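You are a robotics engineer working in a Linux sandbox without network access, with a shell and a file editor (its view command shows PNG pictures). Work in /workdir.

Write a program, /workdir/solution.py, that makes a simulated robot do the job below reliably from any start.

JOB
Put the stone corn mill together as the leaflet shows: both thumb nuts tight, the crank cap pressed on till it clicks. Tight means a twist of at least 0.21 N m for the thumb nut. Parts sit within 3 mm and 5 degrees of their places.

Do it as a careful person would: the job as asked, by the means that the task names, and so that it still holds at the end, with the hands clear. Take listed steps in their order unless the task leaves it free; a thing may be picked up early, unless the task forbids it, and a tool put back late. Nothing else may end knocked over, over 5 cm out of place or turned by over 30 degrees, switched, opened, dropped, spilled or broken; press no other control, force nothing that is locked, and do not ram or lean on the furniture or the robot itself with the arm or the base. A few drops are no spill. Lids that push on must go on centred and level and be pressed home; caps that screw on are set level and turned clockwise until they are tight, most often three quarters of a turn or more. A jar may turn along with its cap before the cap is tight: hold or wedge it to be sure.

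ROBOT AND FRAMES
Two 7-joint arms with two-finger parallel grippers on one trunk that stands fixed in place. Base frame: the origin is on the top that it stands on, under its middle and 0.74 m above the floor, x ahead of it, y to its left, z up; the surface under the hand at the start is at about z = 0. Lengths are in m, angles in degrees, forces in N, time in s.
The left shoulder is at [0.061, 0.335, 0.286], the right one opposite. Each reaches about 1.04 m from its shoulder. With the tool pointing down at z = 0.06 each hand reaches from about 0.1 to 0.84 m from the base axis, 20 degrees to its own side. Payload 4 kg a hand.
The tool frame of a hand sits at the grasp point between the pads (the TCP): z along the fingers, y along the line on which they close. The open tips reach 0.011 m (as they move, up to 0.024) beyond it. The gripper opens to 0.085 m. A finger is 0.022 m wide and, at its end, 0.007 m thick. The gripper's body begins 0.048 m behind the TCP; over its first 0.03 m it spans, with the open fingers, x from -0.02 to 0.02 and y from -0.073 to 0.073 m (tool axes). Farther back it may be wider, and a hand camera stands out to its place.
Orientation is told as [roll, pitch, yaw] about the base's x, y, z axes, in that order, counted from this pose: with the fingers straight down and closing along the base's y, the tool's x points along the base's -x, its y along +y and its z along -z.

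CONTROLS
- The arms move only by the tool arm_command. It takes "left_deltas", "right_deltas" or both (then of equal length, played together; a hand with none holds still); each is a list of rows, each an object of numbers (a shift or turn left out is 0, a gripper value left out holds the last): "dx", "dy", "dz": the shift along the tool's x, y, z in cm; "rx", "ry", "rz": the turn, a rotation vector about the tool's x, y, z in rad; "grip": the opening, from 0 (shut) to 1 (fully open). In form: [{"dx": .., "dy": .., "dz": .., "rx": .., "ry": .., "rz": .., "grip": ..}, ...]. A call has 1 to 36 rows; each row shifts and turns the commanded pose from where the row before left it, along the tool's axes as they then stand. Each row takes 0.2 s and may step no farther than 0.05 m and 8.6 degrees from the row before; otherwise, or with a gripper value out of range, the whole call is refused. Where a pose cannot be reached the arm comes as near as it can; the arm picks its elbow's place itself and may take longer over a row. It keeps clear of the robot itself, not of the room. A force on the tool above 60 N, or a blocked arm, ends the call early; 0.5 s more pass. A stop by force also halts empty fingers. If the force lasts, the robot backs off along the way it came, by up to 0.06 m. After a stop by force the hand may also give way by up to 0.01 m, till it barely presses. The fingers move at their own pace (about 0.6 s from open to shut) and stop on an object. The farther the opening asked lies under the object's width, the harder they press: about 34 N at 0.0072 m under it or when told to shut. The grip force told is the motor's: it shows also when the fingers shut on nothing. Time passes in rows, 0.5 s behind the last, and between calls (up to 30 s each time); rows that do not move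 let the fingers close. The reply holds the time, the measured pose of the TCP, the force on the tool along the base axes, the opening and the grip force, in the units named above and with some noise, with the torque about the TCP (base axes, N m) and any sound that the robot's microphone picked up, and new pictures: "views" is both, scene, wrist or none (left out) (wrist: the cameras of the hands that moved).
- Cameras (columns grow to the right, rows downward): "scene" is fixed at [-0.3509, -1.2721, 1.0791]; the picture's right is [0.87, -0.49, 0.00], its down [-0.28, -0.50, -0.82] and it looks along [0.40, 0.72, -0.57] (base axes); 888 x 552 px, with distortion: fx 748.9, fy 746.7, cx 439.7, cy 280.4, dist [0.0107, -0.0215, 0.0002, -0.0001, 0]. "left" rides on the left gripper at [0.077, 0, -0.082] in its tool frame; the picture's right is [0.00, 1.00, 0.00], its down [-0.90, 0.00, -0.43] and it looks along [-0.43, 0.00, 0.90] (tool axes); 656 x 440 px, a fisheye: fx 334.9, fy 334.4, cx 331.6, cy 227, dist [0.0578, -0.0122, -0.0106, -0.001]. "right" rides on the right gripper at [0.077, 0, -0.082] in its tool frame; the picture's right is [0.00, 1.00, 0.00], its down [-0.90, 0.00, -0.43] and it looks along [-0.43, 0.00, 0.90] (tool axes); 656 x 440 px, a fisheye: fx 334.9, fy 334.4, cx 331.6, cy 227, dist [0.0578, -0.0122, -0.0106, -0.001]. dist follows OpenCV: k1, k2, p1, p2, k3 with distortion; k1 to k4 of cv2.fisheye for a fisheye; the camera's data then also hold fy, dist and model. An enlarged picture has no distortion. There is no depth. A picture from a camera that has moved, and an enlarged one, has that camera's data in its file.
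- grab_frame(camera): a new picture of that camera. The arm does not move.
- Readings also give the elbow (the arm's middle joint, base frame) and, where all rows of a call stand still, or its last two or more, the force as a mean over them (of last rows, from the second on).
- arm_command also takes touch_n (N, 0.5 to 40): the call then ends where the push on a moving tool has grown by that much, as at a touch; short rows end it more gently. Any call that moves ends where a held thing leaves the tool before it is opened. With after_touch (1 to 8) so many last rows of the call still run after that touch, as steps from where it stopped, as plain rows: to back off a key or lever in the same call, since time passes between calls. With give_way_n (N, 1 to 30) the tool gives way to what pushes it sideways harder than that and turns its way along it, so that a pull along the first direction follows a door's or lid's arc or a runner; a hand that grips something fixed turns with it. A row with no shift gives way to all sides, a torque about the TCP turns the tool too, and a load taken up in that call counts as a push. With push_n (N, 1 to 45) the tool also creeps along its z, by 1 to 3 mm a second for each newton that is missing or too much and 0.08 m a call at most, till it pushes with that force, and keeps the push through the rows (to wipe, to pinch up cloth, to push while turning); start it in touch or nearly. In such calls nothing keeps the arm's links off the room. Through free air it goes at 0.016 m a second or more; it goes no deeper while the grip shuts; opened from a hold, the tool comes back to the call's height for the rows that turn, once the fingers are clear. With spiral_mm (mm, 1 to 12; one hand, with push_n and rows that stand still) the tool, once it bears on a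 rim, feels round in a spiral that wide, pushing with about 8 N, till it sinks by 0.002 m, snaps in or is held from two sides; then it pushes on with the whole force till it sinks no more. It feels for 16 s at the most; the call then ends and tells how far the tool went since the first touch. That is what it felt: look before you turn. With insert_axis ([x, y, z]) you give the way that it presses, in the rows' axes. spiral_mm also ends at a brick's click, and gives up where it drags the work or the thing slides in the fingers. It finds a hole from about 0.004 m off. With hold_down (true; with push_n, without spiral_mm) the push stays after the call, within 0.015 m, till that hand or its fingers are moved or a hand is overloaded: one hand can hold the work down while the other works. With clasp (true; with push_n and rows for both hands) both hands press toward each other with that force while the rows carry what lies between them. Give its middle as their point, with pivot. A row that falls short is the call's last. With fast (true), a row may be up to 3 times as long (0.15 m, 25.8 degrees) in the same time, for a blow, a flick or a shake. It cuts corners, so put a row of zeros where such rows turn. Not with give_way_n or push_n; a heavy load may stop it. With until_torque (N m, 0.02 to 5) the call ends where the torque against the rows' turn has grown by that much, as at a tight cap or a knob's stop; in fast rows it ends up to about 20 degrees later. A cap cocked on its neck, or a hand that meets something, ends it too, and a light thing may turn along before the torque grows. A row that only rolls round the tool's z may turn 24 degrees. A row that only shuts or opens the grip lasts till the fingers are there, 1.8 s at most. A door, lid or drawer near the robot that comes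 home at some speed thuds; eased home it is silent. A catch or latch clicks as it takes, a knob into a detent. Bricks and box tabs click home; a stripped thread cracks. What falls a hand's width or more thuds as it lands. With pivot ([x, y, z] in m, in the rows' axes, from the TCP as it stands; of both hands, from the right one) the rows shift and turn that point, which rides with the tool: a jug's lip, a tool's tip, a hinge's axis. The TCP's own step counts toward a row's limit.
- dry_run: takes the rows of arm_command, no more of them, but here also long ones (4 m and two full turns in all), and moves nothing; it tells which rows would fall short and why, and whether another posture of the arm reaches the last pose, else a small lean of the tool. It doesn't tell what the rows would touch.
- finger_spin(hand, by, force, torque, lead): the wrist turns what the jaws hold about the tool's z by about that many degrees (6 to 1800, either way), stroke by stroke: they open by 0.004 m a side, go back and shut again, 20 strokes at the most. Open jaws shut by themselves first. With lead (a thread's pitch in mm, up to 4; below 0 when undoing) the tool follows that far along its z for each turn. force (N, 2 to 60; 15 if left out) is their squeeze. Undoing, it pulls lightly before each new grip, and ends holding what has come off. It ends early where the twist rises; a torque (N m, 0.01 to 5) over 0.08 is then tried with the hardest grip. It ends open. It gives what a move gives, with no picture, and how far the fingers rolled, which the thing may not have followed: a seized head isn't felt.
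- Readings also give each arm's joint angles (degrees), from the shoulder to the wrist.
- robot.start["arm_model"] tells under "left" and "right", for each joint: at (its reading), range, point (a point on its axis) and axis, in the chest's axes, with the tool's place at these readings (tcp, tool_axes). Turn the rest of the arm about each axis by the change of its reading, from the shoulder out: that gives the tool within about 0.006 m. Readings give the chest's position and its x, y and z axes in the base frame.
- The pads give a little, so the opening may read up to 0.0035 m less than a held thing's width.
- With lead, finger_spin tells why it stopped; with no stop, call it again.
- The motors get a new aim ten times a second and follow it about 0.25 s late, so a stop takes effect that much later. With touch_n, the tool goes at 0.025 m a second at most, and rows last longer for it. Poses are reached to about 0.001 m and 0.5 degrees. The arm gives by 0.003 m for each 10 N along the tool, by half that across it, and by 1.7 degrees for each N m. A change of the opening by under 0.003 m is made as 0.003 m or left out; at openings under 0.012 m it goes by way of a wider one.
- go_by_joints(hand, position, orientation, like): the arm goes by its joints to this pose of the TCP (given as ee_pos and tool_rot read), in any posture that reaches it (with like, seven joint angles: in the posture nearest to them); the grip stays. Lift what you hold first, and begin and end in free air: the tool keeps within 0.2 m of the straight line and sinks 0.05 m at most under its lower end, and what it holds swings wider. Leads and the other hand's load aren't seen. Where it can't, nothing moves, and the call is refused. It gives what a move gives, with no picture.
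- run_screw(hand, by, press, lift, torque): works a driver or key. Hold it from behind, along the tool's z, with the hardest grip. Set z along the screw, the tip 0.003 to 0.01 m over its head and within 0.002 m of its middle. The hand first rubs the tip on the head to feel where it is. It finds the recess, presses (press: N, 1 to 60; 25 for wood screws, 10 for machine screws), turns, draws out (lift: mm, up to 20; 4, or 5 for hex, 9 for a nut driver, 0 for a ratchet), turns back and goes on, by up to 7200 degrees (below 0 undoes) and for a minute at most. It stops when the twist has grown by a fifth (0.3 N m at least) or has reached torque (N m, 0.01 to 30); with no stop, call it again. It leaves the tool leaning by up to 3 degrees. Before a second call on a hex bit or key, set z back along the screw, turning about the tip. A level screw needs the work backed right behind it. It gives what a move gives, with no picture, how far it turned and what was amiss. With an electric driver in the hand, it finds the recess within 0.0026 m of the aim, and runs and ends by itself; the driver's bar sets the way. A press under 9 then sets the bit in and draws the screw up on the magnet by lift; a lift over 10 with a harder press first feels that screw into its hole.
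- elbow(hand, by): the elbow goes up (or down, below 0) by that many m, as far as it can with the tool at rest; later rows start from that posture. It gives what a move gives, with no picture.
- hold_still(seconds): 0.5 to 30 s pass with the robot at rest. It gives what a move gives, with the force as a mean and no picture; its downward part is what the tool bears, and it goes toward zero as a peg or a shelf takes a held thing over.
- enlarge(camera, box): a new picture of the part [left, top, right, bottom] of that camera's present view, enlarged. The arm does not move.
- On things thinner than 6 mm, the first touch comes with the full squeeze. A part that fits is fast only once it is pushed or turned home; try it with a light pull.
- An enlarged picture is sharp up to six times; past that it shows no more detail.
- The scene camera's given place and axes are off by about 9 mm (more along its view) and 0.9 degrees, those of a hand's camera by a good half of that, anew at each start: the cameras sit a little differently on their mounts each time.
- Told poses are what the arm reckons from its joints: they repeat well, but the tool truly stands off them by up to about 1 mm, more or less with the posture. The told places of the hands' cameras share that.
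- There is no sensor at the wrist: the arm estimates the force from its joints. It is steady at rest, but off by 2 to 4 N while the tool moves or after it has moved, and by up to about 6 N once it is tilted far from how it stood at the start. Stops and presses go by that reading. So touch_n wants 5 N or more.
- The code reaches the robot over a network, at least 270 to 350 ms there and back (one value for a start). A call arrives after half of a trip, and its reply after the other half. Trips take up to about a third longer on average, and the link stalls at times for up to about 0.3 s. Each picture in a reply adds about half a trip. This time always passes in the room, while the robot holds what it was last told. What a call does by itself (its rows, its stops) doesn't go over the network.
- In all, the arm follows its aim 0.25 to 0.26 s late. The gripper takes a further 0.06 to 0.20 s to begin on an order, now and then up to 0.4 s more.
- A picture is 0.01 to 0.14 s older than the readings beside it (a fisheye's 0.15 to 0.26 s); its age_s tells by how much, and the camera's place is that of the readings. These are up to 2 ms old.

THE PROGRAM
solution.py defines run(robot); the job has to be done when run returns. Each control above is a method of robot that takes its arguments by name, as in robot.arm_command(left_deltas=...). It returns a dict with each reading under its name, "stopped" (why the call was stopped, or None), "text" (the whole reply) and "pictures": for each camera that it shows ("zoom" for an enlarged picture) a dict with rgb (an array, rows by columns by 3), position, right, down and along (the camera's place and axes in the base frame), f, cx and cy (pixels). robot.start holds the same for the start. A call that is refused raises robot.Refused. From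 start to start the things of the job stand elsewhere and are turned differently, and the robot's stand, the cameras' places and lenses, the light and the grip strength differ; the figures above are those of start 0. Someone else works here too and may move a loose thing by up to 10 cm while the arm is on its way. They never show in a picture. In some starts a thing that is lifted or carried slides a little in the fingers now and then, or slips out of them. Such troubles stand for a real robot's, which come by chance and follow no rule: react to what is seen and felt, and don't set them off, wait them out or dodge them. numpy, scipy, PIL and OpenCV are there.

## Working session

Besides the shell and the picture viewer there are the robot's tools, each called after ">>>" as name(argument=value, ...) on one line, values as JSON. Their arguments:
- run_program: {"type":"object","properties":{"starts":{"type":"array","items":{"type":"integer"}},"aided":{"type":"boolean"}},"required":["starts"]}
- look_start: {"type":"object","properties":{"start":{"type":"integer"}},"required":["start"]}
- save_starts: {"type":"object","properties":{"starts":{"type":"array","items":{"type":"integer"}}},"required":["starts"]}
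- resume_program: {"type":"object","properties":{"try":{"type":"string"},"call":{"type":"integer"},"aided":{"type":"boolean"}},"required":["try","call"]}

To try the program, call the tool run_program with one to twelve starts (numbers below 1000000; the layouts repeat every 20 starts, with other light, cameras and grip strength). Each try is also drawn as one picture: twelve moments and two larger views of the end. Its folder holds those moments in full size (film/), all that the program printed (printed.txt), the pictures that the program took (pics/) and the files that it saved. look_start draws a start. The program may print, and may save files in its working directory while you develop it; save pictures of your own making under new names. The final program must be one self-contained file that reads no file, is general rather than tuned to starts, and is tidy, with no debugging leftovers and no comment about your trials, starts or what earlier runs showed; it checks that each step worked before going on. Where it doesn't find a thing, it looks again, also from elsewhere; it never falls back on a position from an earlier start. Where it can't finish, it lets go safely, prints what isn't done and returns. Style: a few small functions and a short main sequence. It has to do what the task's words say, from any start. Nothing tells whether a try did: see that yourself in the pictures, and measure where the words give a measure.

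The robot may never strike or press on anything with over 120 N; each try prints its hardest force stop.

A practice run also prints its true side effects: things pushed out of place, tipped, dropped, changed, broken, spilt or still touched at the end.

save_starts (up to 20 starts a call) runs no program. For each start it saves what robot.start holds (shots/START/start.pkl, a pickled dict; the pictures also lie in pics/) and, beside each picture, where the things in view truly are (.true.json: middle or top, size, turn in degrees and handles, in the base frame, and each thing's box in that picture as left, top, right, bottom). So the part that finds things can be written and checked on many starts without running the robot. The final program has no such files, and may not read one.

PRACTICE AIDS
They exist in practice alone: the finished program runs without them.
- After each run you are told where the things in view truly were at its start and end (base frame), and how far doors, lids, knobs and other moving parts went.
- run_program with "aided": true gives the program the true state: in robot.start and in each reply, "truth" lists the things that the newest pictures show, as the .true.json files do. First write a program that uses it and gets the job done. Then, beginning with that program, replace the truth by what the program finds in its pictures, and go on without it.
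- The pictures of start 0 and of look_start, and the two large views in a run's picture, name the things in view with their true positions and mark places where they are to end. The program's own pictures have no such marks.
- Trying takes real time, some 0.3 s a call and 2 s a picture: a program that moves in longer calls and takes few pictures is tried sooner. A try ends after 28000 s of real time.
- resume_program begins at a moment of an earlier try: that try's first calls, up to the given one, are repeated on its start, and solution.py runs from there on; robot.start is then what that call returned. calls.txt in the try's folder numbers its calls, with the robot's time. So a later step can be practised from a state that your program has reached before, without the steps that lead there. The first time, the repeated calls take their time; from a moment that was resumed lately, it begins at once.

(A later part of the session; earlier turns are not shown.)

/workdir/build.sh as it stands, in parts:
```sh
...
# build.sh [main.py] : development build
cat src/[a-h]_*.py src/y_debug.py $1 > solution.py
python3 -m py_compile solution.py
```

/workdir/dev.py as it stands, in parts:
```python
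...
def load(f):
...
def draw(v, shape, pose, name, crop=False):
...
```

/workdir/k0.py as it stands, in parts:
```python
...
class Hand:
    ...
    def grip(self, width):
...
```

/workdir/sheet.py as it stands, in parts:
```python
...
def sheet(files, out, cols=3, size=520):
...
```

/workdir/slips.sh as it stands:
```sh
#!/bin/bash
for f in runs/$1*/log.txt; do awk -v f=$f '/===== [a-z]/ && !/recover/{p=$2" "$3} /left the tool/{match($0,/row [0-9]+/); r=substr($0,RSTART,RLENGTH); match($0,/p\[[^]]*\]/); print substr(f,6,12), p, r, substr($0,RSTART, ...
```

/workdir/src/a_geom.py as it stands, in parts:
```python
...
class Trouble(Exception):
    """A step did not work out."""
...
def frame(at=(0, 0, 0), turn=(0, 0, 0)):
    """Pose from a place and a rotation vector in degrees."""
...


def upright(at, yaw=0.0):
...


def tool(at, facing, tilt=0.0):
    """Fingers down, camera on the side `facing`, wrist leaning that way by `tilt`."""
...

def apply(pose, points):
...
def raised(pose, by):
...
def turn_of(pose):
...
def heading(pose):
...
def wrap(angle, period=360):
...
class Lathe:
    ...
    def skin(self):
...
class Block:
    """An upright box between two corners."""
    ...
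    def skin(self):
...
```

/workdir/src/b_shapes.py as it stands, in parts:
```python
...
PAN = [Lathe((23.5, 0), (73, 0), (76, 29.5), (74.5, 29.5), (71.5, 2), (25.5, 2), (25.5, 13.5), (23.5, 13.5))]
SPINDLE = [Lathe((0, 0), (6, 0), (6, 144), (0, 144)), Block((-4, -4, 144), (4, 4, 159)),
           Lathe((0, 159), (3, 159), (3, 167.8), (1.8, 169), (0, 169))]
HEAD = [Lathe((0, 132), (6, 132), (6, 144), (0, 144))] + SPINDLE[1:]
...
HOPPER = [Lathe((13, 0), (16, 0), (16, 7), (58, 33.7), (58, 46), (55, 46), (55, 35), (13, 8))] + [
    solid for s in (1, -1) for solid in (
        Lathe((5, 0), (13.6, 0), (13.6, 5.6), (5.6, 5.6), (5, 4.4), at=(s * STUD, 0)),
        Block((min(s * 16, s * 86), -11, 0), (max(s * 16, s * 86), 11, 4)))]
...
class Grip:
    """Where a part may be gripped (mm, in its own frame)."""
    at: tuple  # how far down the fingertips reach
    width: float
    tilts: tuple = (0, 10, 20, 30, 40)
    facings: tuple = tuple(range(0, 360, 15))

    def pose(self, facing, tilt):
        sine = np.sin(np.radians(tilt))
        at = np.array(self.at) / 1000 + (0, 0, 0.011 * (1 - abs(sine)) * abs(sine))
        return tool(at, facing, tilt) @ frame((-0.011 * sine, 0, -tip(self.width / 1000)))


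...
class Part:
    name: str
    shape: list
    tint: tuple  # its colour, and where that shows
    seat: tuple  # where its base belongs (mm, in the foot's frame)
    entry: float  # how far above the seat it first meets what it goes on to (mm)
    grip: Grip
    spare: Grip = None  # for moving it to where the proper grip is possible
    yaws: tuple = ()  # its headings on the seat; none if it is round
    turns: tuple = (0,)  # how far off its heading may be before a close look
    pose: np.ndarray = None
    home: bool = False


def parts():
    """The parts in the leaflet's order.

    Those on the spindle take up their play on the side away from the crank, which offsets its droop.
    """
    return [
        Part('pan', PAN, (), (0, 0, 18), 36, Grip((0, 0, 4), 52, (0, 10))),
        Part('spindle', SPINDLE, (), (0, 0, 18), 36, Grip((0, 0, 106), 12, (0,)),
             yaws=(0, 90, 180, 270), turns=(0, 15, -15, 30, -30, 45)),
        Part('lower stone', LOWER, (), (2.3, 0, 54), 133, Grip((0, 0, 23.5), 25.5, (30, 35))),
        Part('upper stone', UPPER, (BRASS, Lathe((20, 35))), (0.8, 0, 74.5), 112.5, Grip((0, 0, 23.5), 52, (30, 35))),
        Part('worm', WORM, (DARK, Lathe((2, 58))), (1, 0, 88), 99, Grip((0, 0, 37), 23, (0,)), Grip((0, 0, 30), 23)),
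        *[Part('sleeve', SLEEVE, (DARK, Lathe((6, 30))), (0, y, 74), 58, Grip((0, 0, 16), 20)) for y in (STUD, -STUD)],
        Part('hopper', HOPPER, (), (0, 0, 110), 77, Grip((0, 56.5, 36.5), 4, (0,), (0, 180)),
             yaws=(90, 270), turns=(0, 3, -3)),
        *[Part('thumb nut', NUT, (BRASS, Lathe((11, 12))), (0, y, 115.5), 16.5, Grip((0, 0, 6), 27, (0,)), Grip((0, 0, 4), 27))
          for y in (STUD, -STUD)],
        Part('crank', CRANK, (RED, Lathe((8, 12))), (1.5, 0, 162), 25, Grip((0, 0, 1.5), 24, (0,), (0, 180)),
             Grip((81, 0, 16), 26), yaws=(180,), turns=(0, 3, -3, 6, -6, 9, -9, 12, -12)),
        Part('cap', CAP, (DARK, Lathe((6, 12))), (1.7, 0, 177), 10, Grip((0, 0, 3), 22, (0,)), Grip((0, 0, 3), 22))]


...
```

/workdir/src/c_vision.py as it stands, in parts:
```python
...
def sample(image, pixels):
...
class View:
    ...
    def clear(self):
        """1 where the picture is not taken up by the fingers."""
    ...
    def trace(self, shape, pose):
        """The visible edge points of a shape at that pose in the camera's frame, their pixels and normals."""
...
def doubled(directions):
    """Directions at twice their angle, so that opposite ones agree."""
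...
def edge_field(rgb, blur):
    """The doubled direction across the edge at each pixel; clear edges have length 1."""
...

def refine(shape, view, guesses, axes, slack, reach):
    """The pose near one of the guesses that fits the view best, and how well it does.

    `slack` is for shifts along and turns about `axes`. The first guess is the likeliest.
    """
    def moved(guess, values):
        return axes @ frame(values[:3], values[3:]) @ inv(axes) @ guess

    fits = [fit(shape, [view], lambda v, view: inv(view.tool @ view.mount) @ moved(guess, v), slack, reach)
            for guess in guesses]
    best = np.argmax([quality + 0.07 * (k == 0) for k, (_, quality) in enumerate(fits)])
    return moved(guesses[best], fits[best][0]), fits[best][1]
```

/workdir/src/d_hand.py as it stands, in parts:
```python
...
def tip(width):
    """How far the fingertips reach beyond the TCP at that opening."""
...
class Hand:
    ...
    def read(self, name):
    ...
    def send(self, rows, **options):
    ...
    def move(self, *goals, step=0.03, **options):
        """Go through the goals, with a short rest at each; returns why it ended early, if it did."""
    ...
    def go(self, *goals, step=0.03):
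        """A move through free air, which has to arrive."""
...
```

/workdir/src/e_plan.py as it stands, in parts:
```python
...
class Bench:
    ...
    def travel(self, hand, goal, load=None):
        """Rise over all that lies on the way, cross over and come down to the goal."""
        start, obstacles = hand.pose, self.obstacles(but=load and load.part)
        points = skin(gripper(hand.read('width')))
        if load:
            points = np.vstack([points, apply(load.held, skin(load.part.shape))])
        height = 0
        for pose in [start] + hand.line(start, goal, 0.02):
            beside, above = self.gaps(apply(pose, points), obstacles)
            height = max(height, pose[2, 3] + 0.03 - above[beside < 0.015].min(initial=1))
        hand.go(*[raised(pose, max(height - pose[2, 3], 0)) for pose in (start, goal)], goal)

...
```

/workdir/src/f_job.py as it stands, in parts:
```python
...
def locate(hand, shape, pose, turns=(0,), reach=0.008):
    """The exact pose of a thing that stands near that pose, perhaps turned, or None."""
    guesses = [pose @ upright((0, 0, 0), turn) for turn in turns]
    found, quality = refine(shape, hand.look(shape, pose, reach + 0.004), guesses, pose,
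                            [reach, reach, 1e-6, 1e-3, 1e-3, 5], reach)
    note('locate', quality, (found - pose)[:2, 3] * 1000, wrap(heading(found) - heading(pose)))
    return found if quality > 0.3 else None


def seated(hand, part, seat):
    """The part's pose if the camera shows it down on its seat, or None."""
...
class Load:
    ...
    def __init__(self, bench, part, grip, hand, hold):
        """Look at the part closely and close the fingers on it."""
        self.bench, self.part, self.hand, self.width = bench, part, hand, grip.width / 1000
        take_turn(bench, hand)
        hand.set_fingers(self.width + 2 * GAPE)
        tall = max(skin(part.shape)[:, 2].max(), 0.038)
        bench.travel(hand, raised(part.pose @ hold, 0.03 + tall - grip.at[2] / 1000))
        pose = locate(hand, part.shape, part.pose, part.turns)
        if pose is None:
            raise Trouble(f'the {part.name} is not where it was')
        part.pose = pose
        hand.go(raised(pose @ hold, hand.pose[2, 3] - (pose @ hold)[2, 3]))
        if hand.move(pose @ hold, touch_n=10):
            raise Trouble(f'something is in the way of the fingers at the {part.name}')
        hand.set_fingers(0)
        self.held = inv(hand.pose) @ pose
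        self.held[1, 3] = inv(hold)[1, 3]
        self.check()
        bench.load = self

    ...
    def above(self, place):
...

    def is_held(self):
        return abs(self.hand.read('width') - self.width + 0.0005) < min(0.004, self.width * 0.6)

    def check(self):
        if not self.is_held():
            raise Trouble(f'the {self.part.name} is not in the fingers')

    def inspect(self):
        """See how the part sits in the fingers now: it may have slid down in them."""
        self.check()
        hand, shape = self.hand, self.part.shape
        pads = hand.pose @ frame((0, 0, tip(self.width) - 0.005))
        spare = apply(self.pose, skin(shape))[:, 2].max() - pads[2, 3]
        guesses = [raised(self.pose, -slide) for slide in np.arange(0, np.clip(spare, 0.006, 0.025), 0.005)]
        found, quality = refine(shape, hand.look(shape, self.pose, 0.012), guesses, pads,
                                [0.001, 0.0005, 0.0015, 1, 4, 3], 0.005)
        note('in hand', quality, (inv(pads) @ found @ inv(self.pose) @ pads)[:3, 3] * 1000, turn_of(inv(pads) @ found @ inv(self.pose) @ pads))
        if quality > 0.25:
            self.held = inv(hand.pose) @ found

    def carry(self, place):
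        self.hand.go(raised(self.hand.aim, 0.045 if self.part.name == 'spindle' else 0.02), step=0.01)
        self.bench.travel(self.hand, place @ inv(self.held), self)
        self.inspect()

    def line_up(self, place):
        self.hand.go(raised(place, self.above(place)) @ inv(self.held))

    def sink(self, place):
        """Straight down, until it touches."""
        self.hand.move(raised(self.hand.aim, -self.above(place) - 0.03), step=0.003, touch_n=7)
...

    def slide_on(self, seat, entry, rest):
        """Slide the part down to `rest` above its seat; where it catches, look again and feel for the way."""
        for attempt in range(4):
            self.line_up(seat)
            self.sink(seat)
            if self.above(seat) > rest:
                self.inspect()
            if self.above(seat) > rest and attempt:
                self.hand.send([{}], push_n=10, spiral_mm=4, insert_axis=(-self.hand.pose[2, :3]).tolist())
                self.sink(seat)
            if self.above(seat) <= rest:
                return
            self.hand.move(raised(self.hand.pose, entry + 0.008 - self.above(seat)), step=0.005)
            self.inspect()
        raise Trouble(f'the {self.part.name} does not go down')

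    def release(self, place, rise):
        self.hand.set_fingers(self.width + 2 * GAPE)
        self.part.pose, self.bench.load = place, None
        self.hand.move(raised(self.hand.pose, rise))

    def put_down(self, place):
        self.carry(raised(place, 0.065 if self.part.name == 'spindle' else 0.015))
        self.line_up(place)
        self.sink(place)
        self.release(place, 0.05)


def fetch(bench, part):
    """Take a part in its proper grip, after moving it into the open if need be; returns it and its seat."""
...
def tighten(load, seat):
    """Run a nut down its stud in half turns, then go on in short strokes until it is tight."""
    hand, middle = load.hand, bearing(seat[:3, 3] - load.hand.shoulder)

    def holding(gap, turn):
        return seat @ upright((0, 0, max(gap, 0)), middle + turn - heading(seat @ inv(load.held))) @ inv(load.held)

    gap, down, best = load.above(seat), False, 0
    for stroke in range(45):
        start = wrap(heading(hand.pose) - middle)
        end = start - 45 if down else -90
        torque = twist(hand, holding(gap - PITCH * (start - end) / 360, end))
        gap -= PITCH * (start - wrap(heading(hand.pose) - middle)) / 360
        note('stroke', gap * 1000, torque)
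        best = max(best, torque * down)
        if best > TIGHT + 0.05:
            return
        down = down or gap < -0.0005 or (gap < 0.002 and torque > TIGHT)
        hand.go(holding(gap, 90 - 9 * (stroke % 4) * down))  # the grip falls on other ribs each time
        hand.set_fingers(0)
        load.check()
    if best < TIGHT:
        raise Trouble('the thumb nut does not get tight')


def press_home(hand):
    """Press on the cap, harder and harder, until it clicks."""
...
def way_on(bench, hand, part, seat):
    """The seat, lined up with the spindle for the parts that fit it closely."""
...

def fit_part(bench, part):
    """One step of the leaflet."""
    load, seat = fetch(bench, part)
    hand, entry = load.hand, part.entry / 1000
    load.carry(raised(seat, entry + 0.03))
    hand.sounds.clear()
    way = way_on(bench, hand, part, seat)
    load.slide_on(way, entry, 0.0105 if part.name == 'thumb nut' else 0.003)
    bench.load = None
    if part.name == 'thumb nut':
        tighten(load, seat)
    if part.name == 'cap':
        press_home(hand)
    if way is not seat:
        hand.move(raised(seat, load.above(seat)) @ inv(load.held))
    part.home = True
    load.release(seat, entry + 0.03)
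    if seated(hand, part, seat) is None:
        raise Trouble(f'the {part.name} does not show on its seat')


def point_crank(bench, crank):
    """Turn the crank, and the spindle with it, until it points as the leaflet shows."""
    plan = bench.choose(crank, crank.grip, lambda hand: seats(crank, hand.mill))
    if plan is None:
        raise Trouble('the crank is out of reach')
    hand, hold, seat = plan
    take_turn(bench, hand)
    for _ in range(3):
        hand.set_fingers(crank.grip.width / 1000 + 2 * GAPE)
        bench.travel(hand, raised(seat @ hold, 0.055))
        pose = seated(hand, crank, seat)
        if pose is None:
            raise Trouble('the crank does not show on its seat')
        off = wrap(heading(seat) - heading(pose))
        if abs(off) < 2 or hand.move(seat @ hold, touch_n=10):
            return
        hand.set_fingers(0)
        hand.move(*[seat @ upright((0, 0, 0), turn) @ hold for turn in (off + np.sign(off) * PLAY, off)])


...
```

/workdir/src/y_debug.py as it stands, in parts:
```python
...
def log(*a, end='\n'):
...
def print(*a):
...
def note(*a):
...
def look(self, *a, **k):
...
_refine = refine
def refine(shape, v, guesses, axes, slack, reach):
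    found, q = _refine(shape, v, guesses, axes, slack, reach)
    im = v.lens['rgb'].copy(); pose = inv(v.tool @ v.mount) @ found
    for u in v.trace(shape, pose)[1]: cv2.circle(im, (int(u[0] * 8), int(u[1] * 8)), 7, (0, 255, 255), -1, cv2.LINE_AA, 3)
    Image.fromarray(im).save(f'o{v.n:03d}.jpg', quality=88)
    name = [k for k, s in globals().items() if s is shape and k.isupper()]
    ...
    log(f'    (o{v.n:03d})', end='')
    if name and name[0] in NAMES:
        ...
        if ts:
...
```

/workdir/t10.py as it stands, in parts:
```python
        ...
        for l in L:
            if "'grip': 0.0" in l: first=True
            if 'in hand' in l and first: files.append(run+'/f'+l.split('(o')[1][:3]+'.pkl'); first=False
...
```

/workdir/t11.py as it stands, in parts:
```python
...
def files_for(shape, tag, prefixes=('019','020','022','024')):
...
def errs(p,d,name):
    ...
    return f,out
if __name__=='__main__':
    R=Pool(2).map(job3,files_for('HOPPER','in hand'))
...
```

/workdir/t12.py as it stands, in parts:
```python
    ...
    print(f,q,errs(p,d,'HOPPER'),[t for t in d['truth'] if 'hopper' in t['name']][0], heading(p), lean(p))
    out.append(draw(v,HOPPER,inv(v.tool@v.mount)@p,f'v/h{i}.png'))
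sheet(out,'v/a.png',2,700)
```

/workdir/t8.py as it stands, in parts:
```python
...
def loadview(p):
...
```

```bash
cd /workdir && cat > t13.py <<'E'
from t11 import *
PARTS={id(p.shape):p for p in parts()}
SLACK=[0.001,0.0005,0.0015,1,4,3]
def climb(part,view,pose,pads,tilt=3,rounds=4,slack=SLACK):
    shape=part.shape; best=0; n=0
    spare=apply(pose,skin(shape))[:,2].max()-pads[2,3]
    slides=np.arange(0,np.clip(spare,0.006,0.025),0.005); first=None
    for _ in range(rounds):
        guesses=[raised(pose,-s) for s in slides]
        guesses+=[pads@frame(turn=t)@inv(pads)@pose for t in ((tilt,0,0),(-tilt,0,0),(0,2*tilt,0),(0,-2*tilt,0))]
        guesses+=[pose@upright((0,0,0),t) for t in (3,-3) if part.yaws]
        found,q=refine(shape,view,guesses,pads,slack,0.005); n+=1
        if first is None: first=found,q
        if q<best+0.04: break
        pose,best,slides=found,q,(0,0.003,-0.003)
    return first,(pose,best),n
def job4(f):
    F=pickle.load(open(f,'rb')); v,d=loadview(f.replace('/f','/v')); name=F['shape'][0]; shape=globals()[name]
    G=F['guesses'][0]; A=F['axes']
    if errs(G,d,name) is None: return None
    spare=apply(G,skin(shape))[:,2].max()-A[2,3]
    p0,q0=refine(shape,v,[raised(G,-s) for s in np.arange(0,np.clip(spare,0.006,0.025),0.005)],A,SLACK,0.005)
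    t=time.process_time(); (p1,q1),(p2,q2),n=climb(PARTS[id(shape)],v,G,A); t=time.process_time()-t
    return f,name,[(errs(p,d,name),q) for p,q in ((G,0),(p0,q0),(p1,q1),(p2,q2))],n,t
if __name__=='__main__':
    files=sum([files_for(s,'in hand') for s in sys.argv[1:]],[])
    R=[r for r in Pool(2).map(job4,files,4) if r]
    for name in sys.argv[1:]:
        rs=[r for r in R if r[1]==name]; print(name,len(rs),'rounds',np.mean([r[3] for r in rs]).round(2),'time',np.mean([r[4] for r in rs]).round(1))
        for k,lab in enumerate(('none','cur','one','climb')):
            E=np.array([r[2][k][0] for r in rs]); q=np.array([r[2][k][1] for r in rs]); E[:,0]=np.hypot(E[:,0],E[:,1]); E=E[:,[0,2,3,4]]
            print('  ',lab,'rms',np.sqrt((E**2).mean(0)).round(2).tolist(),'max',abs(E).max(0).round(1).tolist(),'q',np.percentile(q,[0,10,50]).round(2).tolist())
E
time timeout 575 python3 t13.py HOPPER CRANK CAP SLEEVE
```

```text
HOPPER 49 rounds 2.08 time 4.1
   none rms [1.39, 2.38, 1.23, 1.97] max [2.9, 9.3, 3.5, 5.7] q [0.0, 0.0, 0.0]
   cur rms [0.92, 1.88, 1.07, 1.15] max [2.3, 7.9, 3.1, 4.2] q [0.42, 0.5, 0.68]
   one rms [0.83, 1.78, 0.91, 0.94] max [2.3, 7.9, 2.7, 4.2] q [0.42, 0.64, 0.72]
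   climb rms [0.76, 1.51, 0.84, 0.73] max [1.9, 7.9, 2.7, 3.9] q [0.5, 0.67, 0.74]
CRANK 71 rounds 2.21 time 2.5
   none rms [1.7, 1.97, 0.6, 1.03] max [4.4, 6.3, 2.5, 3.8] q [0.0, 0.0, 0.0]
   cur rms [1.71, 1.87, 0.55, 1.09] max [4.5, 5.7, 1.9, 3.0] q [0.41, 0.49, 0.59]
   one rms [1.7, 2.07, 0.52, 1.73] max [4.5, 5.7, 1.9, 6.6] q [0.46, 0.5, 0.6]
   climb rms [1.7, 2.18, 0.53, 1.9] max [4.5, 5.7, 1.9, 6.6] q [0.46, 0.53, 0.61]
CAP 63 rounds 2.54 time 1.6
   none rms [1.87, 0.95, 30.52, 4.12] max [13.0, 2.3, 44.7, 31.9] q [0.0, 0.0, 0.0]
   cur rms [1.96, 0.9, 30.49, 4.11] max [13.4, 1.9, 44.6, 31.6] q [0.12, 0.38, 0.52]
   one rms [1.96, 0.9, 30.49, 4.86] max [13.4, 1.8, 44.6, 31.6] q [0.12, 0.44, 0.54]
   climb rms [2.14, 1.2, 30.48, 5.24] max [14.6, 4.0, 44.7, 28.6] q [0.24, 0.51, 0.61]
SLEEVE 119 rounds 2.08 time 1.5
   none rms [1.46, 0.98, 26.0, 0.87] max [4.2, 3.6, 44.0, 4.9] q [0.0, 0.0, 0.0]
   cur rms [1.52, 0.97, 26.0, 1.05] max [4.2, 3.3, 43.9, 2.1] q [0.43, 0.54, 0.64]
   one rms [1.52, 0.97, 26.0, 1.06] max [4.2, 3.3, 43.9, 2.1] q [0.43, 0.55, 0.64]
   climb rms [1.53, 0.97, 26.0, 1.09] max [4.2, 3.3, 43.9, 2.3] q [0.44, 0.55, 0.65]
real	6m27.984s
user	12m16.222s
sys	0m29.449s
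```

```bash
cd /workdir && for p in 00 01 02; do ./slips.sh $p; done | grep -v "PRINT the .* is not where\|NOW\|not found\|gave up\|not fitted" | cut -c1-150 | awk '!/PRINT/ || /not in the fingers/' | head -90
```

```text
014_start40/ PRINT the lower stone is not in the fingers
014_start41/ thumb nut row 6 p[323.2, -408.1, 204.8]
014_start41/ thumb nut row 6 
014_start41/ thumb nut row 6 
014_start43/ thumb nut row 4 p[363.2, -350.1, 62.3]
014_start43/ thumb nut row 4 
014_start43/ thumb nut row 4 
015_start41/ spindle  SLID in hand 0.52 [1.25, -0.06, 3.15] true-seen [-0.2, -0.6, -19.1] tilt 0
015_start41/ lower stone row 9 p[241.9, 203.6, 278.9]
015_start41/ thumb nut row 3 p[214.8, -252.8, 62.3]
015_start43/ pan  row 7 p[388.0, 376.0, 220.5]
015_start43/ upper stone row 4 p[233.2, 189.7, 170.5]
015_start43/ thumb nut row 3 p[361.7, -288.6, 61.3]
019_start34/ spindle  SLID in hand 0.73 [-1.41, -0.13, 40.58] true-seen [2.1, -1.2, 40.9] tilt 0
019_start38/ pan  SLID in hand 0.72 [-0.8, -0.12, 5.65] true-seen [-0.6, 0.1, -0.2] tilt 0
019_start41/ upper stone SLID in hand 0.89 [3.62, 0.1, 4.87] true-seen [0.2, -0.1, 0.2] tilt 0
019_start65/ lower stone row 12 p[304.9, 215.6, 279.4]
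019_start65/ upper stone SLID in hand 0.88 [3.61, -0.01, 4.42] true-seen [0.3, -0.1, -0.1] tilt 0
020_start100 lower stone row 17 p[359.8, 31.2, 278.3]
020_start101 spindle  SLID in hand 0.74 [-0.8, -0.08, 40.73] true-seen [0.6, 1.3, 40.2] tilt 0
020_start101 crank  SLID in hand 0.62 [-2.31, 0.08, 3.97] true-seen [1.4, -0.4, 3.6] tilt 0
020_start103 lower stone SLID in hand 0.8 [2.53, 0.04, 3.79] true-seen [0.1, -0.2, -0.4] tilt 0
020_start103 thumb nut row 14 p[345.0, -125.7, 259.1]
020_start103 thumb nut row 11 p[345.9, -244.4, 204.2]
020_start106 spindle  SLID in hand 0.76 [0.6, -0.16, 29.02] true-seen [-0.7, 0.1, 28.6] tilt 0
020_start106 cap  row 12 p[368.4, -367.3, 53.4]
020_start107 lower stone SLID in hand 0.8 [2.57, 0.08, 3.89] true-seen [0.5, 0.6, -0.2] tilt 1
020_start107 worm  row 4 p[524.9, -7.9, 192.3]
020_start108 PRINT the lower stone is not in the fingers
020_start110 pan  row 6 p[442.2, 255.4, 228.5]
020_start110 spindle  SLID in hand 0.75 [-1.35, 0.06, 47.22] true-seen [1.7, -0.6, 46.9] tilt 0
020_start110 lower stone row 4 p[283.9, 281.1, 174.2]
020_start110 thumb nut row 4 p[225.8, -186.7, 62.6]
020_start111 spindle  SLID in hand 0.87 [-0.47, -0.22, 19.09] true-seen [0.1, -0.2, 1.4] tilt 0
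022_start100 pan  row 8 p[510.7, 290.6, 236.9]
022_start100 thumb nut row 6 p[299.9, -351.2, 113.0]
022_start103 lower stone SLID in hand 0.8 [1.3, 0.0, 3.12] true-seen [0.8, -0.1, 0.5] tilt 0
022_start103 thumb nut row 4 p[249.3, -347.0, 89.1]
022_start103 crank  row 4 p[278.7, -251.2, 148.6]
022_start103 crank  row 13 p[305.8, -119.3, 254.1]
022_start106 pan  row 6 p[479.5, 313.9, 212.5]
022_start107 lower stone SLID in hand 0.79 [3.43, -0.18, 4.87] true-seen [0.6, 0.1, 0.4] tilt 2
022_start107 upper stone row 5 p[245.5, 171.3, 205.9]
022_start107 worm  row 4 p[526.5, -8.0, 94.0]
022_start110 crank  row 4 p[302.9, -247.5, 162.7]
022_start110 crank  SLID in hand 0.54 [-2.45, -0.01, 4.0] true-seen [2.2, -0.0, 3.5] tilt 0
022_start110 crank  SLID in hand 0.58 [-2.51, -0.03, 3.92] true-seen [1.5, 0.5, 3.5] tilt 0
022_start116 pan  SLID in hand 0.69 [0.4, -0.05, 6.19] true-seen [0.3, -0.7, -0.3] tilt 0
022_start116 hopper  row 4 p[354.5, -252.7, 192.7]
024_start204 PRINT the thumb nut is not in the fingers
024_start204 thumb nut row 9 p[372.8, -253.5, 203.9]
024_start211 thumb nut row 5 p[245.4, -281.1, 179.3]awk: fatal: cannot open file `runs/00*/log.txt' for reading: No such file or directory
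```

```bash
cd /workdir && cat > t14.py <<'E'
from t11 import *
def fits(shape,v,gs,axes,slack,reach):
    return [refine(shape,v,[g],axes,slack,reach) for g in gs]
def job5(f):
    F=pickle.load(open(f,'rb')); v,d=loadview(f.replace('/f','/v')); A=F['axes']; G=F['guesses'][0]
    if errs(G,d,'HEAD') is None: return None
    out={}
    T=list(range(-40,50,10)); T.sort(key=abs)
    for name,shape in (('head',HEAD),('top',HEAD[1:])):
        out[name]=[(errs(p,d,'HEAD'),q) for p,q in fits(shape,v,[G@upright((0,0,0),t) for t in T],A,F['slack'],F['reach'])]
    # second stage: the square alone, from the place that was found
    p=refine(HEAD,v,[G],A,F['slack'],F['reach'])[0]; p=upright(p[:3,3],heading(G))
    out['two']=[(errs(p,d,'HEAD'),q) for p,q in fits(HEAD[1:],v,[p@upright((0,0,0),t) for t in T],p,[0.0002,0.0002,1e-6,1e-3,1e-3,5],0.0003)]
    out['cur']=[(errs(v.tool@v.mount@F['pose'],d,'HEAD'),F['q'])]
    out['true']=errs(G,d,'HEAD')[3]
    return f,out
if __name__=='__main__':
    R=[r for r in Pool(2).map(job5,files_for('HEAD','locate')) if r]
    print('true turn',[round(r[1]['true']) for r in R])
    for k in ('cur','head','top','two'):
        for b in (0,0.03,0.07):
            E=np.array([max(enumerate(r[1][k]),key=lambda x:x[1][1]+b*(x[0]==0))[1][0] for r in R])
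            print(k,b,len(E),'rms',np.sqrt((E**2).mean(0)).round(2).tolist(),'yaw',np.sort(abs(E[:,3]))[-6:].round(1).tolist())
E
time python3 t14.py
```

```text
true turn [-2, 1, 5, 2, 1, 1, 0, 1, 7, -6, 5, -1, 1, -1, 1, 4, 0, 3, 1, 4, 1, 2, 6, 4, 0, 2, -2, 4, 2, 1, 4, -6, 2, 12, 29, 1]
cur 0 36 rms [1.17, 0.54, 0.5, 4.45, 0.87] yaw [4.1, 4.6, 4.8, 5.8, 10.9, 16.3]
cur 0.03 36 rms [1.17, 0.54, 0.5, 4.45, 0.87] yaw [4.1, 4.6, 4.8, 5.8, 10.9, 16.3]
cur 0.07 36 rms [1.17, 0.54, 0.5, 4.45, 0.87] yaw [4.1, 4.6, 4.8, 5.8, 10.9, 16.3]
head 0 36 rms [1.17, 0.54, 0.5, 5.5, 0.87] yaw [6.3, 6.7, 7.9, 10.9, 13.0, 16.8]
head 0.03 36 rms [1.17, 0.54, 0.5, 3.79, 0.87] yaw [4.6, 4.8, 5.8, 6.0, 6.0, 10.9]
head 0.07 36 rms [1.17, 0.54, 0.5, 5.92, 0.87] yaw [4.1, 4.6, 4.8, 5.8, 10.9, 28.6]
top 0 36 rms [1.17, 0.54, 0.5, 3.85, 0.87] yaw [4.5, 4.8, 5.8, 6.0, 6.3, 10.8]
top 0.03 36 rms [1.17, 0.54, 0.5, 3.69, 0.87] yaw [4.3, 4.5, 4.8, 5.8, 5.9, 10.8]
top 0.07 36 rms [1.17, 0.54, 0.5, 5.93, 0.87] yaw [4.3, 4.5, 4.8, 5.9, 10.8, 28.5]
two 0 36 rms [1.17, 0.54, 0.5, 7.67, 0.87] yaw [5.9, 5.9, 6.0, 6.2, 10.9, 39.5]
two 0.03 36 rms [1.17, 0.54, 0.5, 7.62, 0.87] yaw [4.8, 5.9, 5.9, 6.2, 10.9, 39.5]
two 0.07 36 rms [1.17, 0.54, 0.5, 5.92, 0.87] yaw [4.3, 4.6, 4.8, 5.9, 10.9, 28.3]
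real	0m54.656s
user	1m35.876s
sys	0m4.284s
```

```bash
cd /workdir && cat > t15.py <<'E'
from t11 import *
fs=files_for('HEAD','locate'); out=[]
for i in (33,34,8,9,22,12):
    f=fs[i]; F=pickle.load(open(f,'rb')); v,d=loadview(f.replace('/f','/v')); p=v.tool@v.mount@F['pose']
    e=errs(p,d,'HEAD'); p=p@upright((0,0,0),e[3]); print(f,e,v.rgb.shape)
    out.append(draw(v,HEAD,inv(v.tool@v.mount)@p,f'v/h{i}.png'))
sheet(out,'v/a.png',3,520)
E
python3 t15.py
```

```text
runs/024_start206/f345.pkl [-0.2 -0.2  0.5 10.9  0. ] (656, 656, 3)
runs/024_start206/f411.pkl [  0.2  -0.1   0.5 -16.3  -0. ] (656, 656, 3)
runs/020_start101/f363.pkl [-0.9 -0.2  0.5  4.1  1. ] (656, 656, 3)
runs/020_start102/f398.pkl [-1.2  0.3  0.5  0.6  1. ] (656, 656, 3)
runs/022_start110/f374.pkl [-1.3 -0.5  0.5  5.8  1. ] (656, 656, 3)
runs/020_start105/f350.pkl [-1.2 -0.4  0.5  3.   1. ] (656, 656, 3)
```

View /workdir/v/a.png

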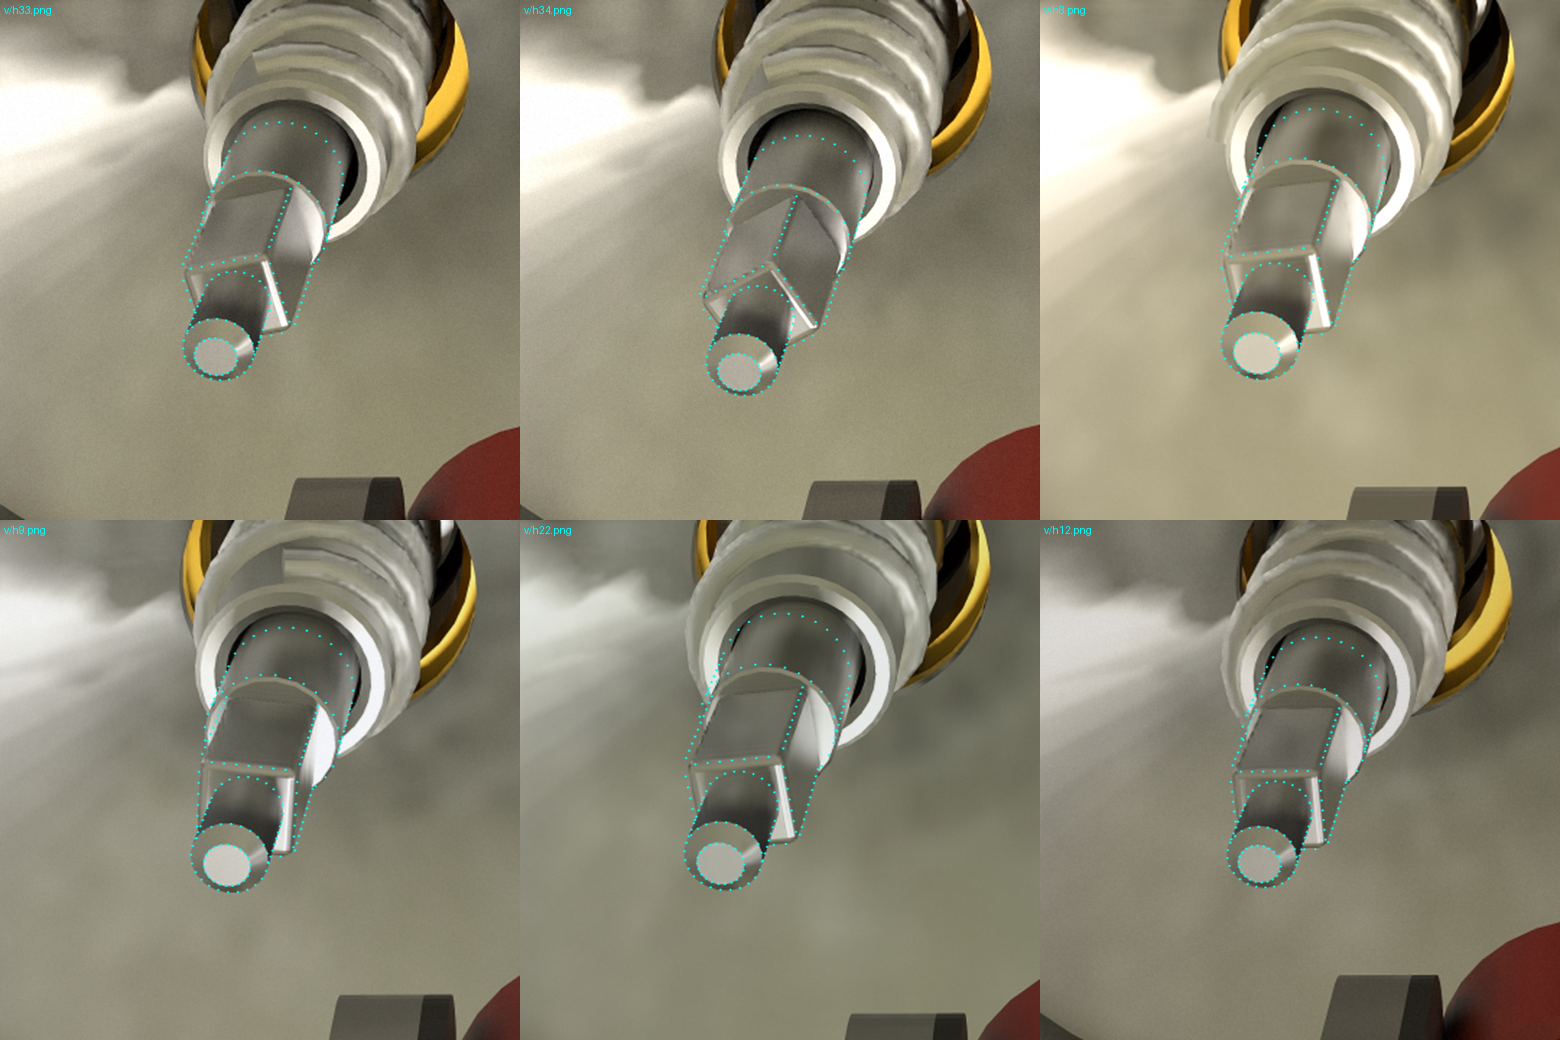

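```bash
cd /workdir && cat > t16.py <<'E'
from t11 import *
def scan(v,shape,p,blur):
    field=edge_field(v.rgb,blur); T=np.arange(-45,45,1.5); S=[]
    for t in T:
        _,px,n=v.trace(shape,inv(v.tool@v.mount)@p@upright((0,0,0),t))
        S.append((sample(field,px[None])[0]*doubled(n)).sum(1).mean())
    return T[np.argmax(S)]
def job5(f):
    F=pickle.load(open(f,'rb')); v,d=loadview(f.replace('/f','/v')); A=F['axes']; G=F['guesses'][0]
    if errs(G,d,'HEAD') is None: return None
    out={}; true=errs(G,d,'HEAD')[3]
    p=v.tool@v.mount@F['pose']; p=upright(p[:3,3],heading(G))
    for h,top in ((4,159),(3.85,158.8),(3.7,158.8),(3.6,159)):
        shape=[Block((-h,-h,144),(h,h,top)),HEAD[2]]
        for blur in (1,2,3,5): out['scan',h,blur]=wrap(true-scan(v,shape,p,blur),90)
        T=list(range(-40,50,10)); T.sort(key=abs)
        fs=[refine(shape,v,[G@upright((0,0,0),t)],A,[.005,.005,1e-6,1e-3,1e-3,15],0.005) for t in T]
        out['fit',h]=errs(max(fs,key=lambda x:x[1])[0],d,'HEAD')[3]
    return f,out
if __name__=='__main__':
    R=[r for r in Pool(2).map(job5,files_for('HEAD','locate')) if r]
    for k in R[0][1]:
        E=np.array([r[1][k] for r in R]); print(k,'mean',E.mean().round(1),'rms',np.sqrt((E**2).mean()).round(2),np.sort(abs(E))[-5:].round(1).tolist())
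E
time python3 t16.py
```

```text
('scan', 4, 1) mean 2.9 rms 3.32 [4.1, 4.2, 4.5, 4.5, 7.0]
('scan', 4, 2) mean 2.9 rms 3.21 [4.0, 4.1, 4.2, 4.5, 4.5]
('scan', 4, 3) mean 2.6 rms 3.01 [4.0, 4.0, 4.1, 4.2, 4.5]
('scan', 4, 5) mean 2.5 rms 2.89 [4.0, 4.1, 4.2, 4.5, 4.6]
('fit', 4) mean 3.1 rms 4.82 [5.9, 5.9, 5.9, 9.1, 16.5]
('scan', 3.85, 1) mean 1.8 rms 3.01 [4.0, 4.0, 5.0, 5.4, 5.5]
('scan', 3.85, 2) mean 1.6 rms 2.75 [3.8, 3.9, 4.0, 4.0, 5.4]
('scan', 3.85, 3) mean 1.9 rms 2.66 [3.6, 3.9, 4.0, 4.2, 5.4]
('scan', 3.85, 5) mean 2.4 rms 2.75 [4.0, 4.0, 4.2, 4.5, 5.4]
('fit', 3.85) mean 2.1 rms 3.73 [4.8, 5.0, 5.2, 5.3, 5.3]
('scan', 3.7, 1) mean -2.4 rms 4.58 [5.4, 5.5, 6.5, 7.2, 7.5]
('scan', 3.7, 2) mean -1.8 rms 4.54 [5.4, 5.4, 5.5, 7.2, 7.5]
('scan', 3.7, 3) mean -1.9 rms 4.04 [5.0, 5.0, 5.5, 5.7, 7.5]
('scan', 3.7, 5) mean 0.9 rms 2.49 [3.6, 3.7, 4.0, 4.2, 6.0]
('fit', 3.7) mean -1.7 rms 4.9 [6.4, 6.6, 6.8, 7.7, 8.0]
('scan', 3.6, 1) mean 0.9 rms 5.81 [7.2, 7.2, 7.5, 8.0, 9.5]
('scan', 3.6, 2) mean -0.4 rms 5.1 [6.5, 6.9, 7.0, 7.2, 7.5]
('scan', 3.6, 3) mean -1.6 rms 4.45 [5.5, 5.5, 5.8, 6.0, 7.2]
('scan', 3.6, 5) mean -1.9 rms 3.27 [4.7, 4.9, 5.0, 5.0, 6.0]
('fit', 3.6) mean -3.3 rms 10.27 [16.2, 16.8, 19.3, 21.3, 31.0]
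real	2m3.300s
user	3m35.427s
sys	0m7.653s
```

```bash
cd /workdir && cat > t17.py <<'E'
from t11 import *
def grasped(f):
    """the first guess of the first in-hand look since the fingers closed, in the tool's frame"""
    run=f.rsplit('/',1)[0]; first=None; new=False
    for l in open(run+'/log.txt'):
        if "'grip': 0.0" in l: new=True
        if 'in hand' in l:
            g=run+'/f'+l.split('(o')[1][:3]+'.pkl'
            if new: first,new=g,False
            if g==f: break
    F=pickle.load(open(first,'rb')); d=pickle.load(open(first.replace('/f','/v'),'rb'))
    return inv(d['tool'])@F['guesses'][0]
def job6(f):
    F=pickle.load(open(f,'rb')); v,d=loadview(f.replace('/f','/v')); A=F['axes']; G=v.tool@grasped(f); out={}
    for k,(w,sl) in {'3.5':((0,3.5,-3.5),[0.001,0.0005,0.0015,3.5,4,3]),'3.5b':((0,3.5,-3.5),[0.002,0.0005,0.002,3.5,4,3]),'2.5':((0,2.5,-2.5),[0.001,0.0005,0.0015,2.5,4,3])}.items():
        gs=[A@frame(turn=(a,0,0))@inv(A)@raised(G,-s)@upright((0,0,0),t) for s in (0,0.005) for a in w for t in w]
        out[k]=[(errs(p,d,'HOPPER'),q) for p,q in [refine(HOPPER,v,[g],A,sl,0.005) for g in gs]]
    return f,out
if __name__=='__main__':
    R=Pool(2).map(job6,files_for('HOPPER','in hand'))
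    for k in R[0][1]:
      for b in (0,0.03,0.07):
        B=[max(enumerate(r[1][k]),key=lambda x:x[1][1]+b*(x[0]==0))[1] for r in R]
        E=np.array([x[0] for x in B]); q=np.array([x[1] for x in B])
        print(k,b,len(E),'rms',np.sqrt((E**2).mean(0)).round(2).tolist(),'max',abs(E).max(0).round(1).tolist(),'q',np.percentile(q,[0,10,50]).round(2).tolist())
    B=[max(r[1]['3.5'],key=lambda x:x[1]) for r in R]
    for r,x in zip(R,B):
        if abs(x[0][3])>1.2 or x[1]<0.6: print(r[0],x[0].round(1),round(x[1],2))
E
time python3 t17.py
```

```text
3.5 0 49 rms [0.58, 0.58, 0.84, 0.74, 0.9] max [1.4, 1.8, 3.2, 4.6, 4.8] q [0.49, 0.6, 0.74]
3.5 0.03 49 rms [0.58, 0.58, 0.85, 0.75, 0.9] max [1.4, 1.8, 3.2, 4.6, 4.8] q [0.49, 0.6, 0.74]
3.5 0.07 49 rms [0.54, 0.59, 0.65, 0.77, 0.92] max [1.2, 1.8, 1.5, 4.4, 4.9] q [0.45, 0.59, 0.74]
3.5b 0 49 rms [0.58, 0.67, 0.84, 0.76, 0.76] max [1.4, 2.1, 3.0, 4.6, 2.4] q [0.5, 0.59, 0.74]
3.5b 0.03 49 rms [0.57, 0.67, 0.78, 0.76, 0.74] max [1.4, 2.1, 3.0, 4.6, 2.4] q [0.5, 0.59, 0.73]
3.5b 0.07 49 rms [0.56, 0.72, 0.7, 0.79, 0.87] max [1.4, 2.1, 1.6, 4.6, 3.0] q [0.45, 0.59, 0.73]
2.5 0 49 rms [0.58, 0.59, 1.1, 0.5, 0.89] max [1.4, 1.6, 5.8, 2.0, 4.5] q [0.48, 0.62, 0.74]
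2.5 0.03 49 rms [0.53, 0.59, 0.63, 0.73, 0.91] max [1.2, 1.6, 1.5, 4.4, 4.9] q [0.45, 0.62, 0.74]
2.5 0.07 49 rms [0.53, 0.59, 0.63, 0.73, 0.91] max [1.2, 1.6, 1.5, 4.4, 4.9] q [0.45, 0.62, 0.74]
runs/022_start103/f169.pkl [-1.4 -0.4  3.2 -0.5  1.8] 0.51
runs/022_start103/f171.pkl [-1.1  0.1  0.7 -0.   0.7] 0.6
runs/022_start106/f221.pkl [ 0.4 -0.1 -0.9  0.4  4.8] 0.49
runs/024_start204/f175.pkl [-0.9  1.1  0.1 -4.6  1.3] 0.58
runs/024_start204/f177.pkl [-1.2 -1.2  0.2  0.4  1.2] 0.58
real	5m26.393s
user	9m17.658s
sys	0m16.277s
```

```bash
cd /workdir && grep -h -A8 "===== spindle" runs/02[24]*/log.txt | grep "'grip': 0.0" | grep -o " w[0-9.]*" | sort | uniq -c | tr '\n' ' '; python3 - <<'E'
def sub(p, a, b):
    s=open(p).read(); assert s.count(a)==1, (p, a, s.count(a)); open(p,'w').write(s.replace(a,b))
V='src/c_vision.py'; J='src/f_job.py'; G='src/a_geom.py'; S='src/b_shapes.py'; P='src/e_plan.py'
sub(V,'def refine(shape, view, guesses, axes, slack, reach):','def refine(shape, view, guesses, axes, slack, reach, favour=0.0):')
sub(V,"`slack` is for shifts along and turns about `axes`. The first guess is the likeliest.","`slack` is for shifts along and turns about `axes`; `favour` is the first guess's head start.")
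sub(V,"quality + 0.07 * (k == 0)","quality + favour * (k == 0)")
sub('src/y_debug.py',"def refine(shape, v, guesses, axes, slack, reach):\n    found, q = _refine(shape, v, guesses, axes, slack, reach)","def refine(shape, v, guesses, axes, slack, reach, favour=0.0):\n    found, q = _refine(shape, v, guesses, axes, slack, reach, favour)")
sub(S,"Block((-4, -4, 144), (4, 4, 159))","Block((-3.85, -3.85, 144), (3.85, 3.85, 158.8))")
sub(S,"    facings: tuple = tuple(range(0, 360, 15))\n","    facings: tuple = tuple(range(0, 360, 15))\n    wobble: tuple = (0,)  # how far the part may tip or turn in this grip\n")
sub(S,"Part('spindle', SPINDLE, (), (0, 0, 18), 36, Grip((0, 0, 106), 12, (0,)),\n             yaws=(0, 90, 180, 270), turns=(0, 15, -15, 30, -30, 45)),",
      "Part('spindle', SPINDLE, (), (0, 0, 18), 70, Grip((0, 0, 106), 12, (0,)),\n             yaws=(0, 90, 180, 270), turns=tuple(range(-40, 50, 10))),")
sub(S,"Grip((0, 56.5, 36.5), 4, (0,), (0, 180)),","Grip((0, 56.5, 36.5), 4, (0,), (0, 180), (0, 3, -3)),")
sub(S,"    entry: float  # how far above the seat it first meets what it goes on to (mm)","    entry: float  # how far above the seat it may meet what it goes on to (mm)")
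sub(P,"        height = 0\n","        height = goal[2, 3] if load else 0\n")
sub(J,"[reach, reach, 1e-6, 1e-3, 1e-3, 5], reach)","[reach, reach, 1e-6, 1e-3, 1e-3, 12], reach)")
s=open(J).read()
a=s.index("    def inspect(self):"); b=s.index("    def line_up(self, place):")
s=s[:a]+'''    def inspect(self):
        """See how the part sits in the fingers, as it may have slid in them; False if that cannot be made out."""
        hand, shape, pose = self.hand, self.part.shape, self.hand.pose @ self.grasped
        pads = hand.pose @ frame((0, 0, tip(self.width) - 0.005))
        spare = apply(pose, skin(shape))[:, 2].max() - pads[2, 3]
        slides = np.arange(0, np.clip(spare, 0.006, 0.025), 0.005)
        if self.part.name == 'spindle' and 0.004 < hand.read('width') < 0.009:  # it hangs by its thin head
            slides, self.width = np.arange(0.035, 0.06, 0.005), hand.read('width')
        self.check()
        guesses = [pads @ frame(turn=(droop, 0, 0)) @ inv(pads) @ raised(pose, -slide) @ upright((0, 0, 0), turn)
                   for slide in slides for droop in self.wobble for turn in self.wobble]
        found, quality = refine(shape, hand.look(shape, guesses[0], 0.012), guesses, pads,
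                                [0.001, 0.0005, 0.0015, max(1, *self.wobble), 4, 3], 0.005, favour=0.06)
        note('in hand', quality, (inv(pads) @ found @ inv(pose) @ pads)[:3, 3] * 1000, turn_of(inv(pads) @ found @ inv(pose) @ pads))
        if quality > 0.25:
            self.held = inv(hand.pose) @ found
        return quality > 0.25

    def carry(self, place):
        self.hand.go(raised(self.hand.aim, 0.045 if self.part.name == 'spindle' else 0.02), step=0.01)
        self.bench.travel(self.hand, place @ inv(self.held), self)

'''+s[b:]
a=s.index("    def slide_on(self, seat, entry, rest):"); b=s.index("    def release(self, place, rise):")
s=s[:a]+s[b:]
s=s.replace('''        self.carry(raised(place, 0.065 if self.part.name == 'spindle' else 0.015))
''','''        self.carry(raised(place, 0.1 if self.part.name == 'spindle' else 0.03))
        self.inspect()
''')
s=s.replace('''        self.bench, self.part, self.hand, self.width = bench, part, hand, grip.width / 1000
''','''        self.bench, self.part, self.hand = bench, part, hand
        self.width, self.wobble = grip.width / 1000, grip.wobble
''')
s=s.replace('''        self.held = inv(hand.pose) @ pose
        self.held[1, 3] = inv(hold)[1, 3]
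''','''        self.grasped = self.held = inv(hand.pose) @ pose  # the part in the tool's frame, at first and at present
        self.held[1, 3] = inv(hold)[1, 3]
''')
s=s.replace('''    def is_held(self):
        return abs(self.hand.read('width') - self.width + 0.0005) < min(0.004, self.width * 0.6)

    def check(self):
        if not self.is_held():
''','''    def check(self):
        if abs(self.hand.read('width') - self.width + 0.0005) > min(0.004, self.width * 0.6):
''')
a=s.index("def fit_part(bench, part):"); b=s.index("def point_crank(bench, crank):")
s=s[:a]+'''def slide_on(load, seat, hover):
    """Slide a part down as far as it goes; where it catches, look again and feel for the way."""
    hand, part = load.hand, load.part
    rest = 0.0105 if part.name == 'thumb nut' else 0.003
    for attempt in range(4):
        if not load.inspect():
            raise Trouble(f'the {part.name} has shifted in the fingers')
        way = way_on(load.bench, hand, part, seat)
        load.line_up(way)
        load.sink(way)
        if load.above(seat) > rest:
            load.inspect()
        if load.above(seat) > rest and attempt and part.name != 'hopper':  # that would turn in its grip
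            hand.send([{}], push_n=10, spiral_mm=4, insert_axis=(-hand.pose[2, :3]).tolist())
            load.sink(way)
        if load.above(seat) <= rest:
            return
        hand.move(raised(hand.pose, -load.above(hover)), step=0.005)
    raise Trouble(f'the {part.name} does not go down')


def fit_part(bench, part):
    """One step of the leaflet."""
    load, seat = fetch(bench, part)
    hand, hover = load.hand, raised(seat, part.entry / 1000 + 0.03)
    load.carry(hover)
    hand.sounds.clear()
    slide_on(load, seat, hover)
    if part.name == 'thumb nut':
        tighten(load, seat)
    if part.name == 'cap':
        press_home(hand)
    if part.name in ('lower stone', 'crank', 'cap'):
        hand.move(raised(seat, load.above(seat)) @ inv(load.held))
    part.home = True
    load.release(seat, -load.above(hover))
    if seated(hand, part, seat) is None:
        raise Trouble(f'the {part.name} does not show on its seat')


'''+s[b:]
s=s.replace('''    gap, down, best = load.above(seat), False, 0
''','''    gap, down, best = load.above(seat), False, 0
    load.bench.load = None  # once on the thread it cannot be put back
''')
open(J,'w').write(s)
E
./build.sh; grep -n "is_held" src/*.py
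```

```text
      2  w11.5       4  w11.6       2  w11.9       7  w12.0       1  w12.2 
```

```bash
cd /workdir && python3 - <<'E'
def sub(p, a, b):
    s=open(p).read(); assert s.count(a)==1, (p, a, s.count(a)); open(p,'w').write(s.replace(a,b))
J='src/f_job.py'
sub(J,"""    if part.name in ('lower stone', 'crank', 'cap'):
        hand.move(raised(seat, load.above(seat)) @ inv(load.held))
    part.home = True
""","""    part.home, bench.load = True, None
    if part.name in ('lower stone', 'crank', 'cap'):
        hand.move(raised(seat, load.above(seat)) @ inv(load.held))
""")
E
cat m6.py; grep -A1 "===== " runs/024_start211/log.txt | grep -v "^--" | paste - - | head -20; grep -c . runs/024_start211/calls.txt; grep -c "^#" runs/024_start211/log.txt; tail -3 runs/024_start211/calls.txt; grep "^#" runs/024_start211/log.txt | tail -2 | cut -c1-50
```

```text
def run(robot):
    b = load_state(robot, STATE)
    try:
        for part in b.parts: persist(b, part)
        point_crank(b, b.parts[-2])
    except Trouble as t: print(t)
    let_go(b)
    for t in b.hands[0].robot.grab_frame(camera='scene')['truth']: log('END', t['name'], t['centre'], 'yaw', t['yaw'], 'tilt', t['tilt'])
    ===== pan	== state 54 after call 54
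    ===== spindle	== state 69 after call 69
    ===== lower stone	== state 83 after call 83
    ===== upper stone	== state 99 after call 99
    ===== worm	== state 114 after call 114
    ===== sleeve	== state 129 after call 129
    ===== sleeve	== state 148 after call 148
    ===== hopper	== state 168 after call 168
    ===== thumb nut	== state 183 after call 183
    ===== recover thumb nut	== state 193 after call 193
    ===== thumb nut	== state 213 after call 213
    ===== thumb nut	== state 386 after call 386
    ===== crank	== state 478 after call 478
    ===== cap	== state 496 after call 496
523
439
521 1357.5 s arm_command
522 1361.7 s arm_command
523 1362.1 s grab_frame
#521 t1358 r  p[398.9, -475.2, 340.9] d[0.0, 0.0, 
#522 t1362 l  p[400.5, 325.0, 339.9] d[0.5, 0.0, -
```

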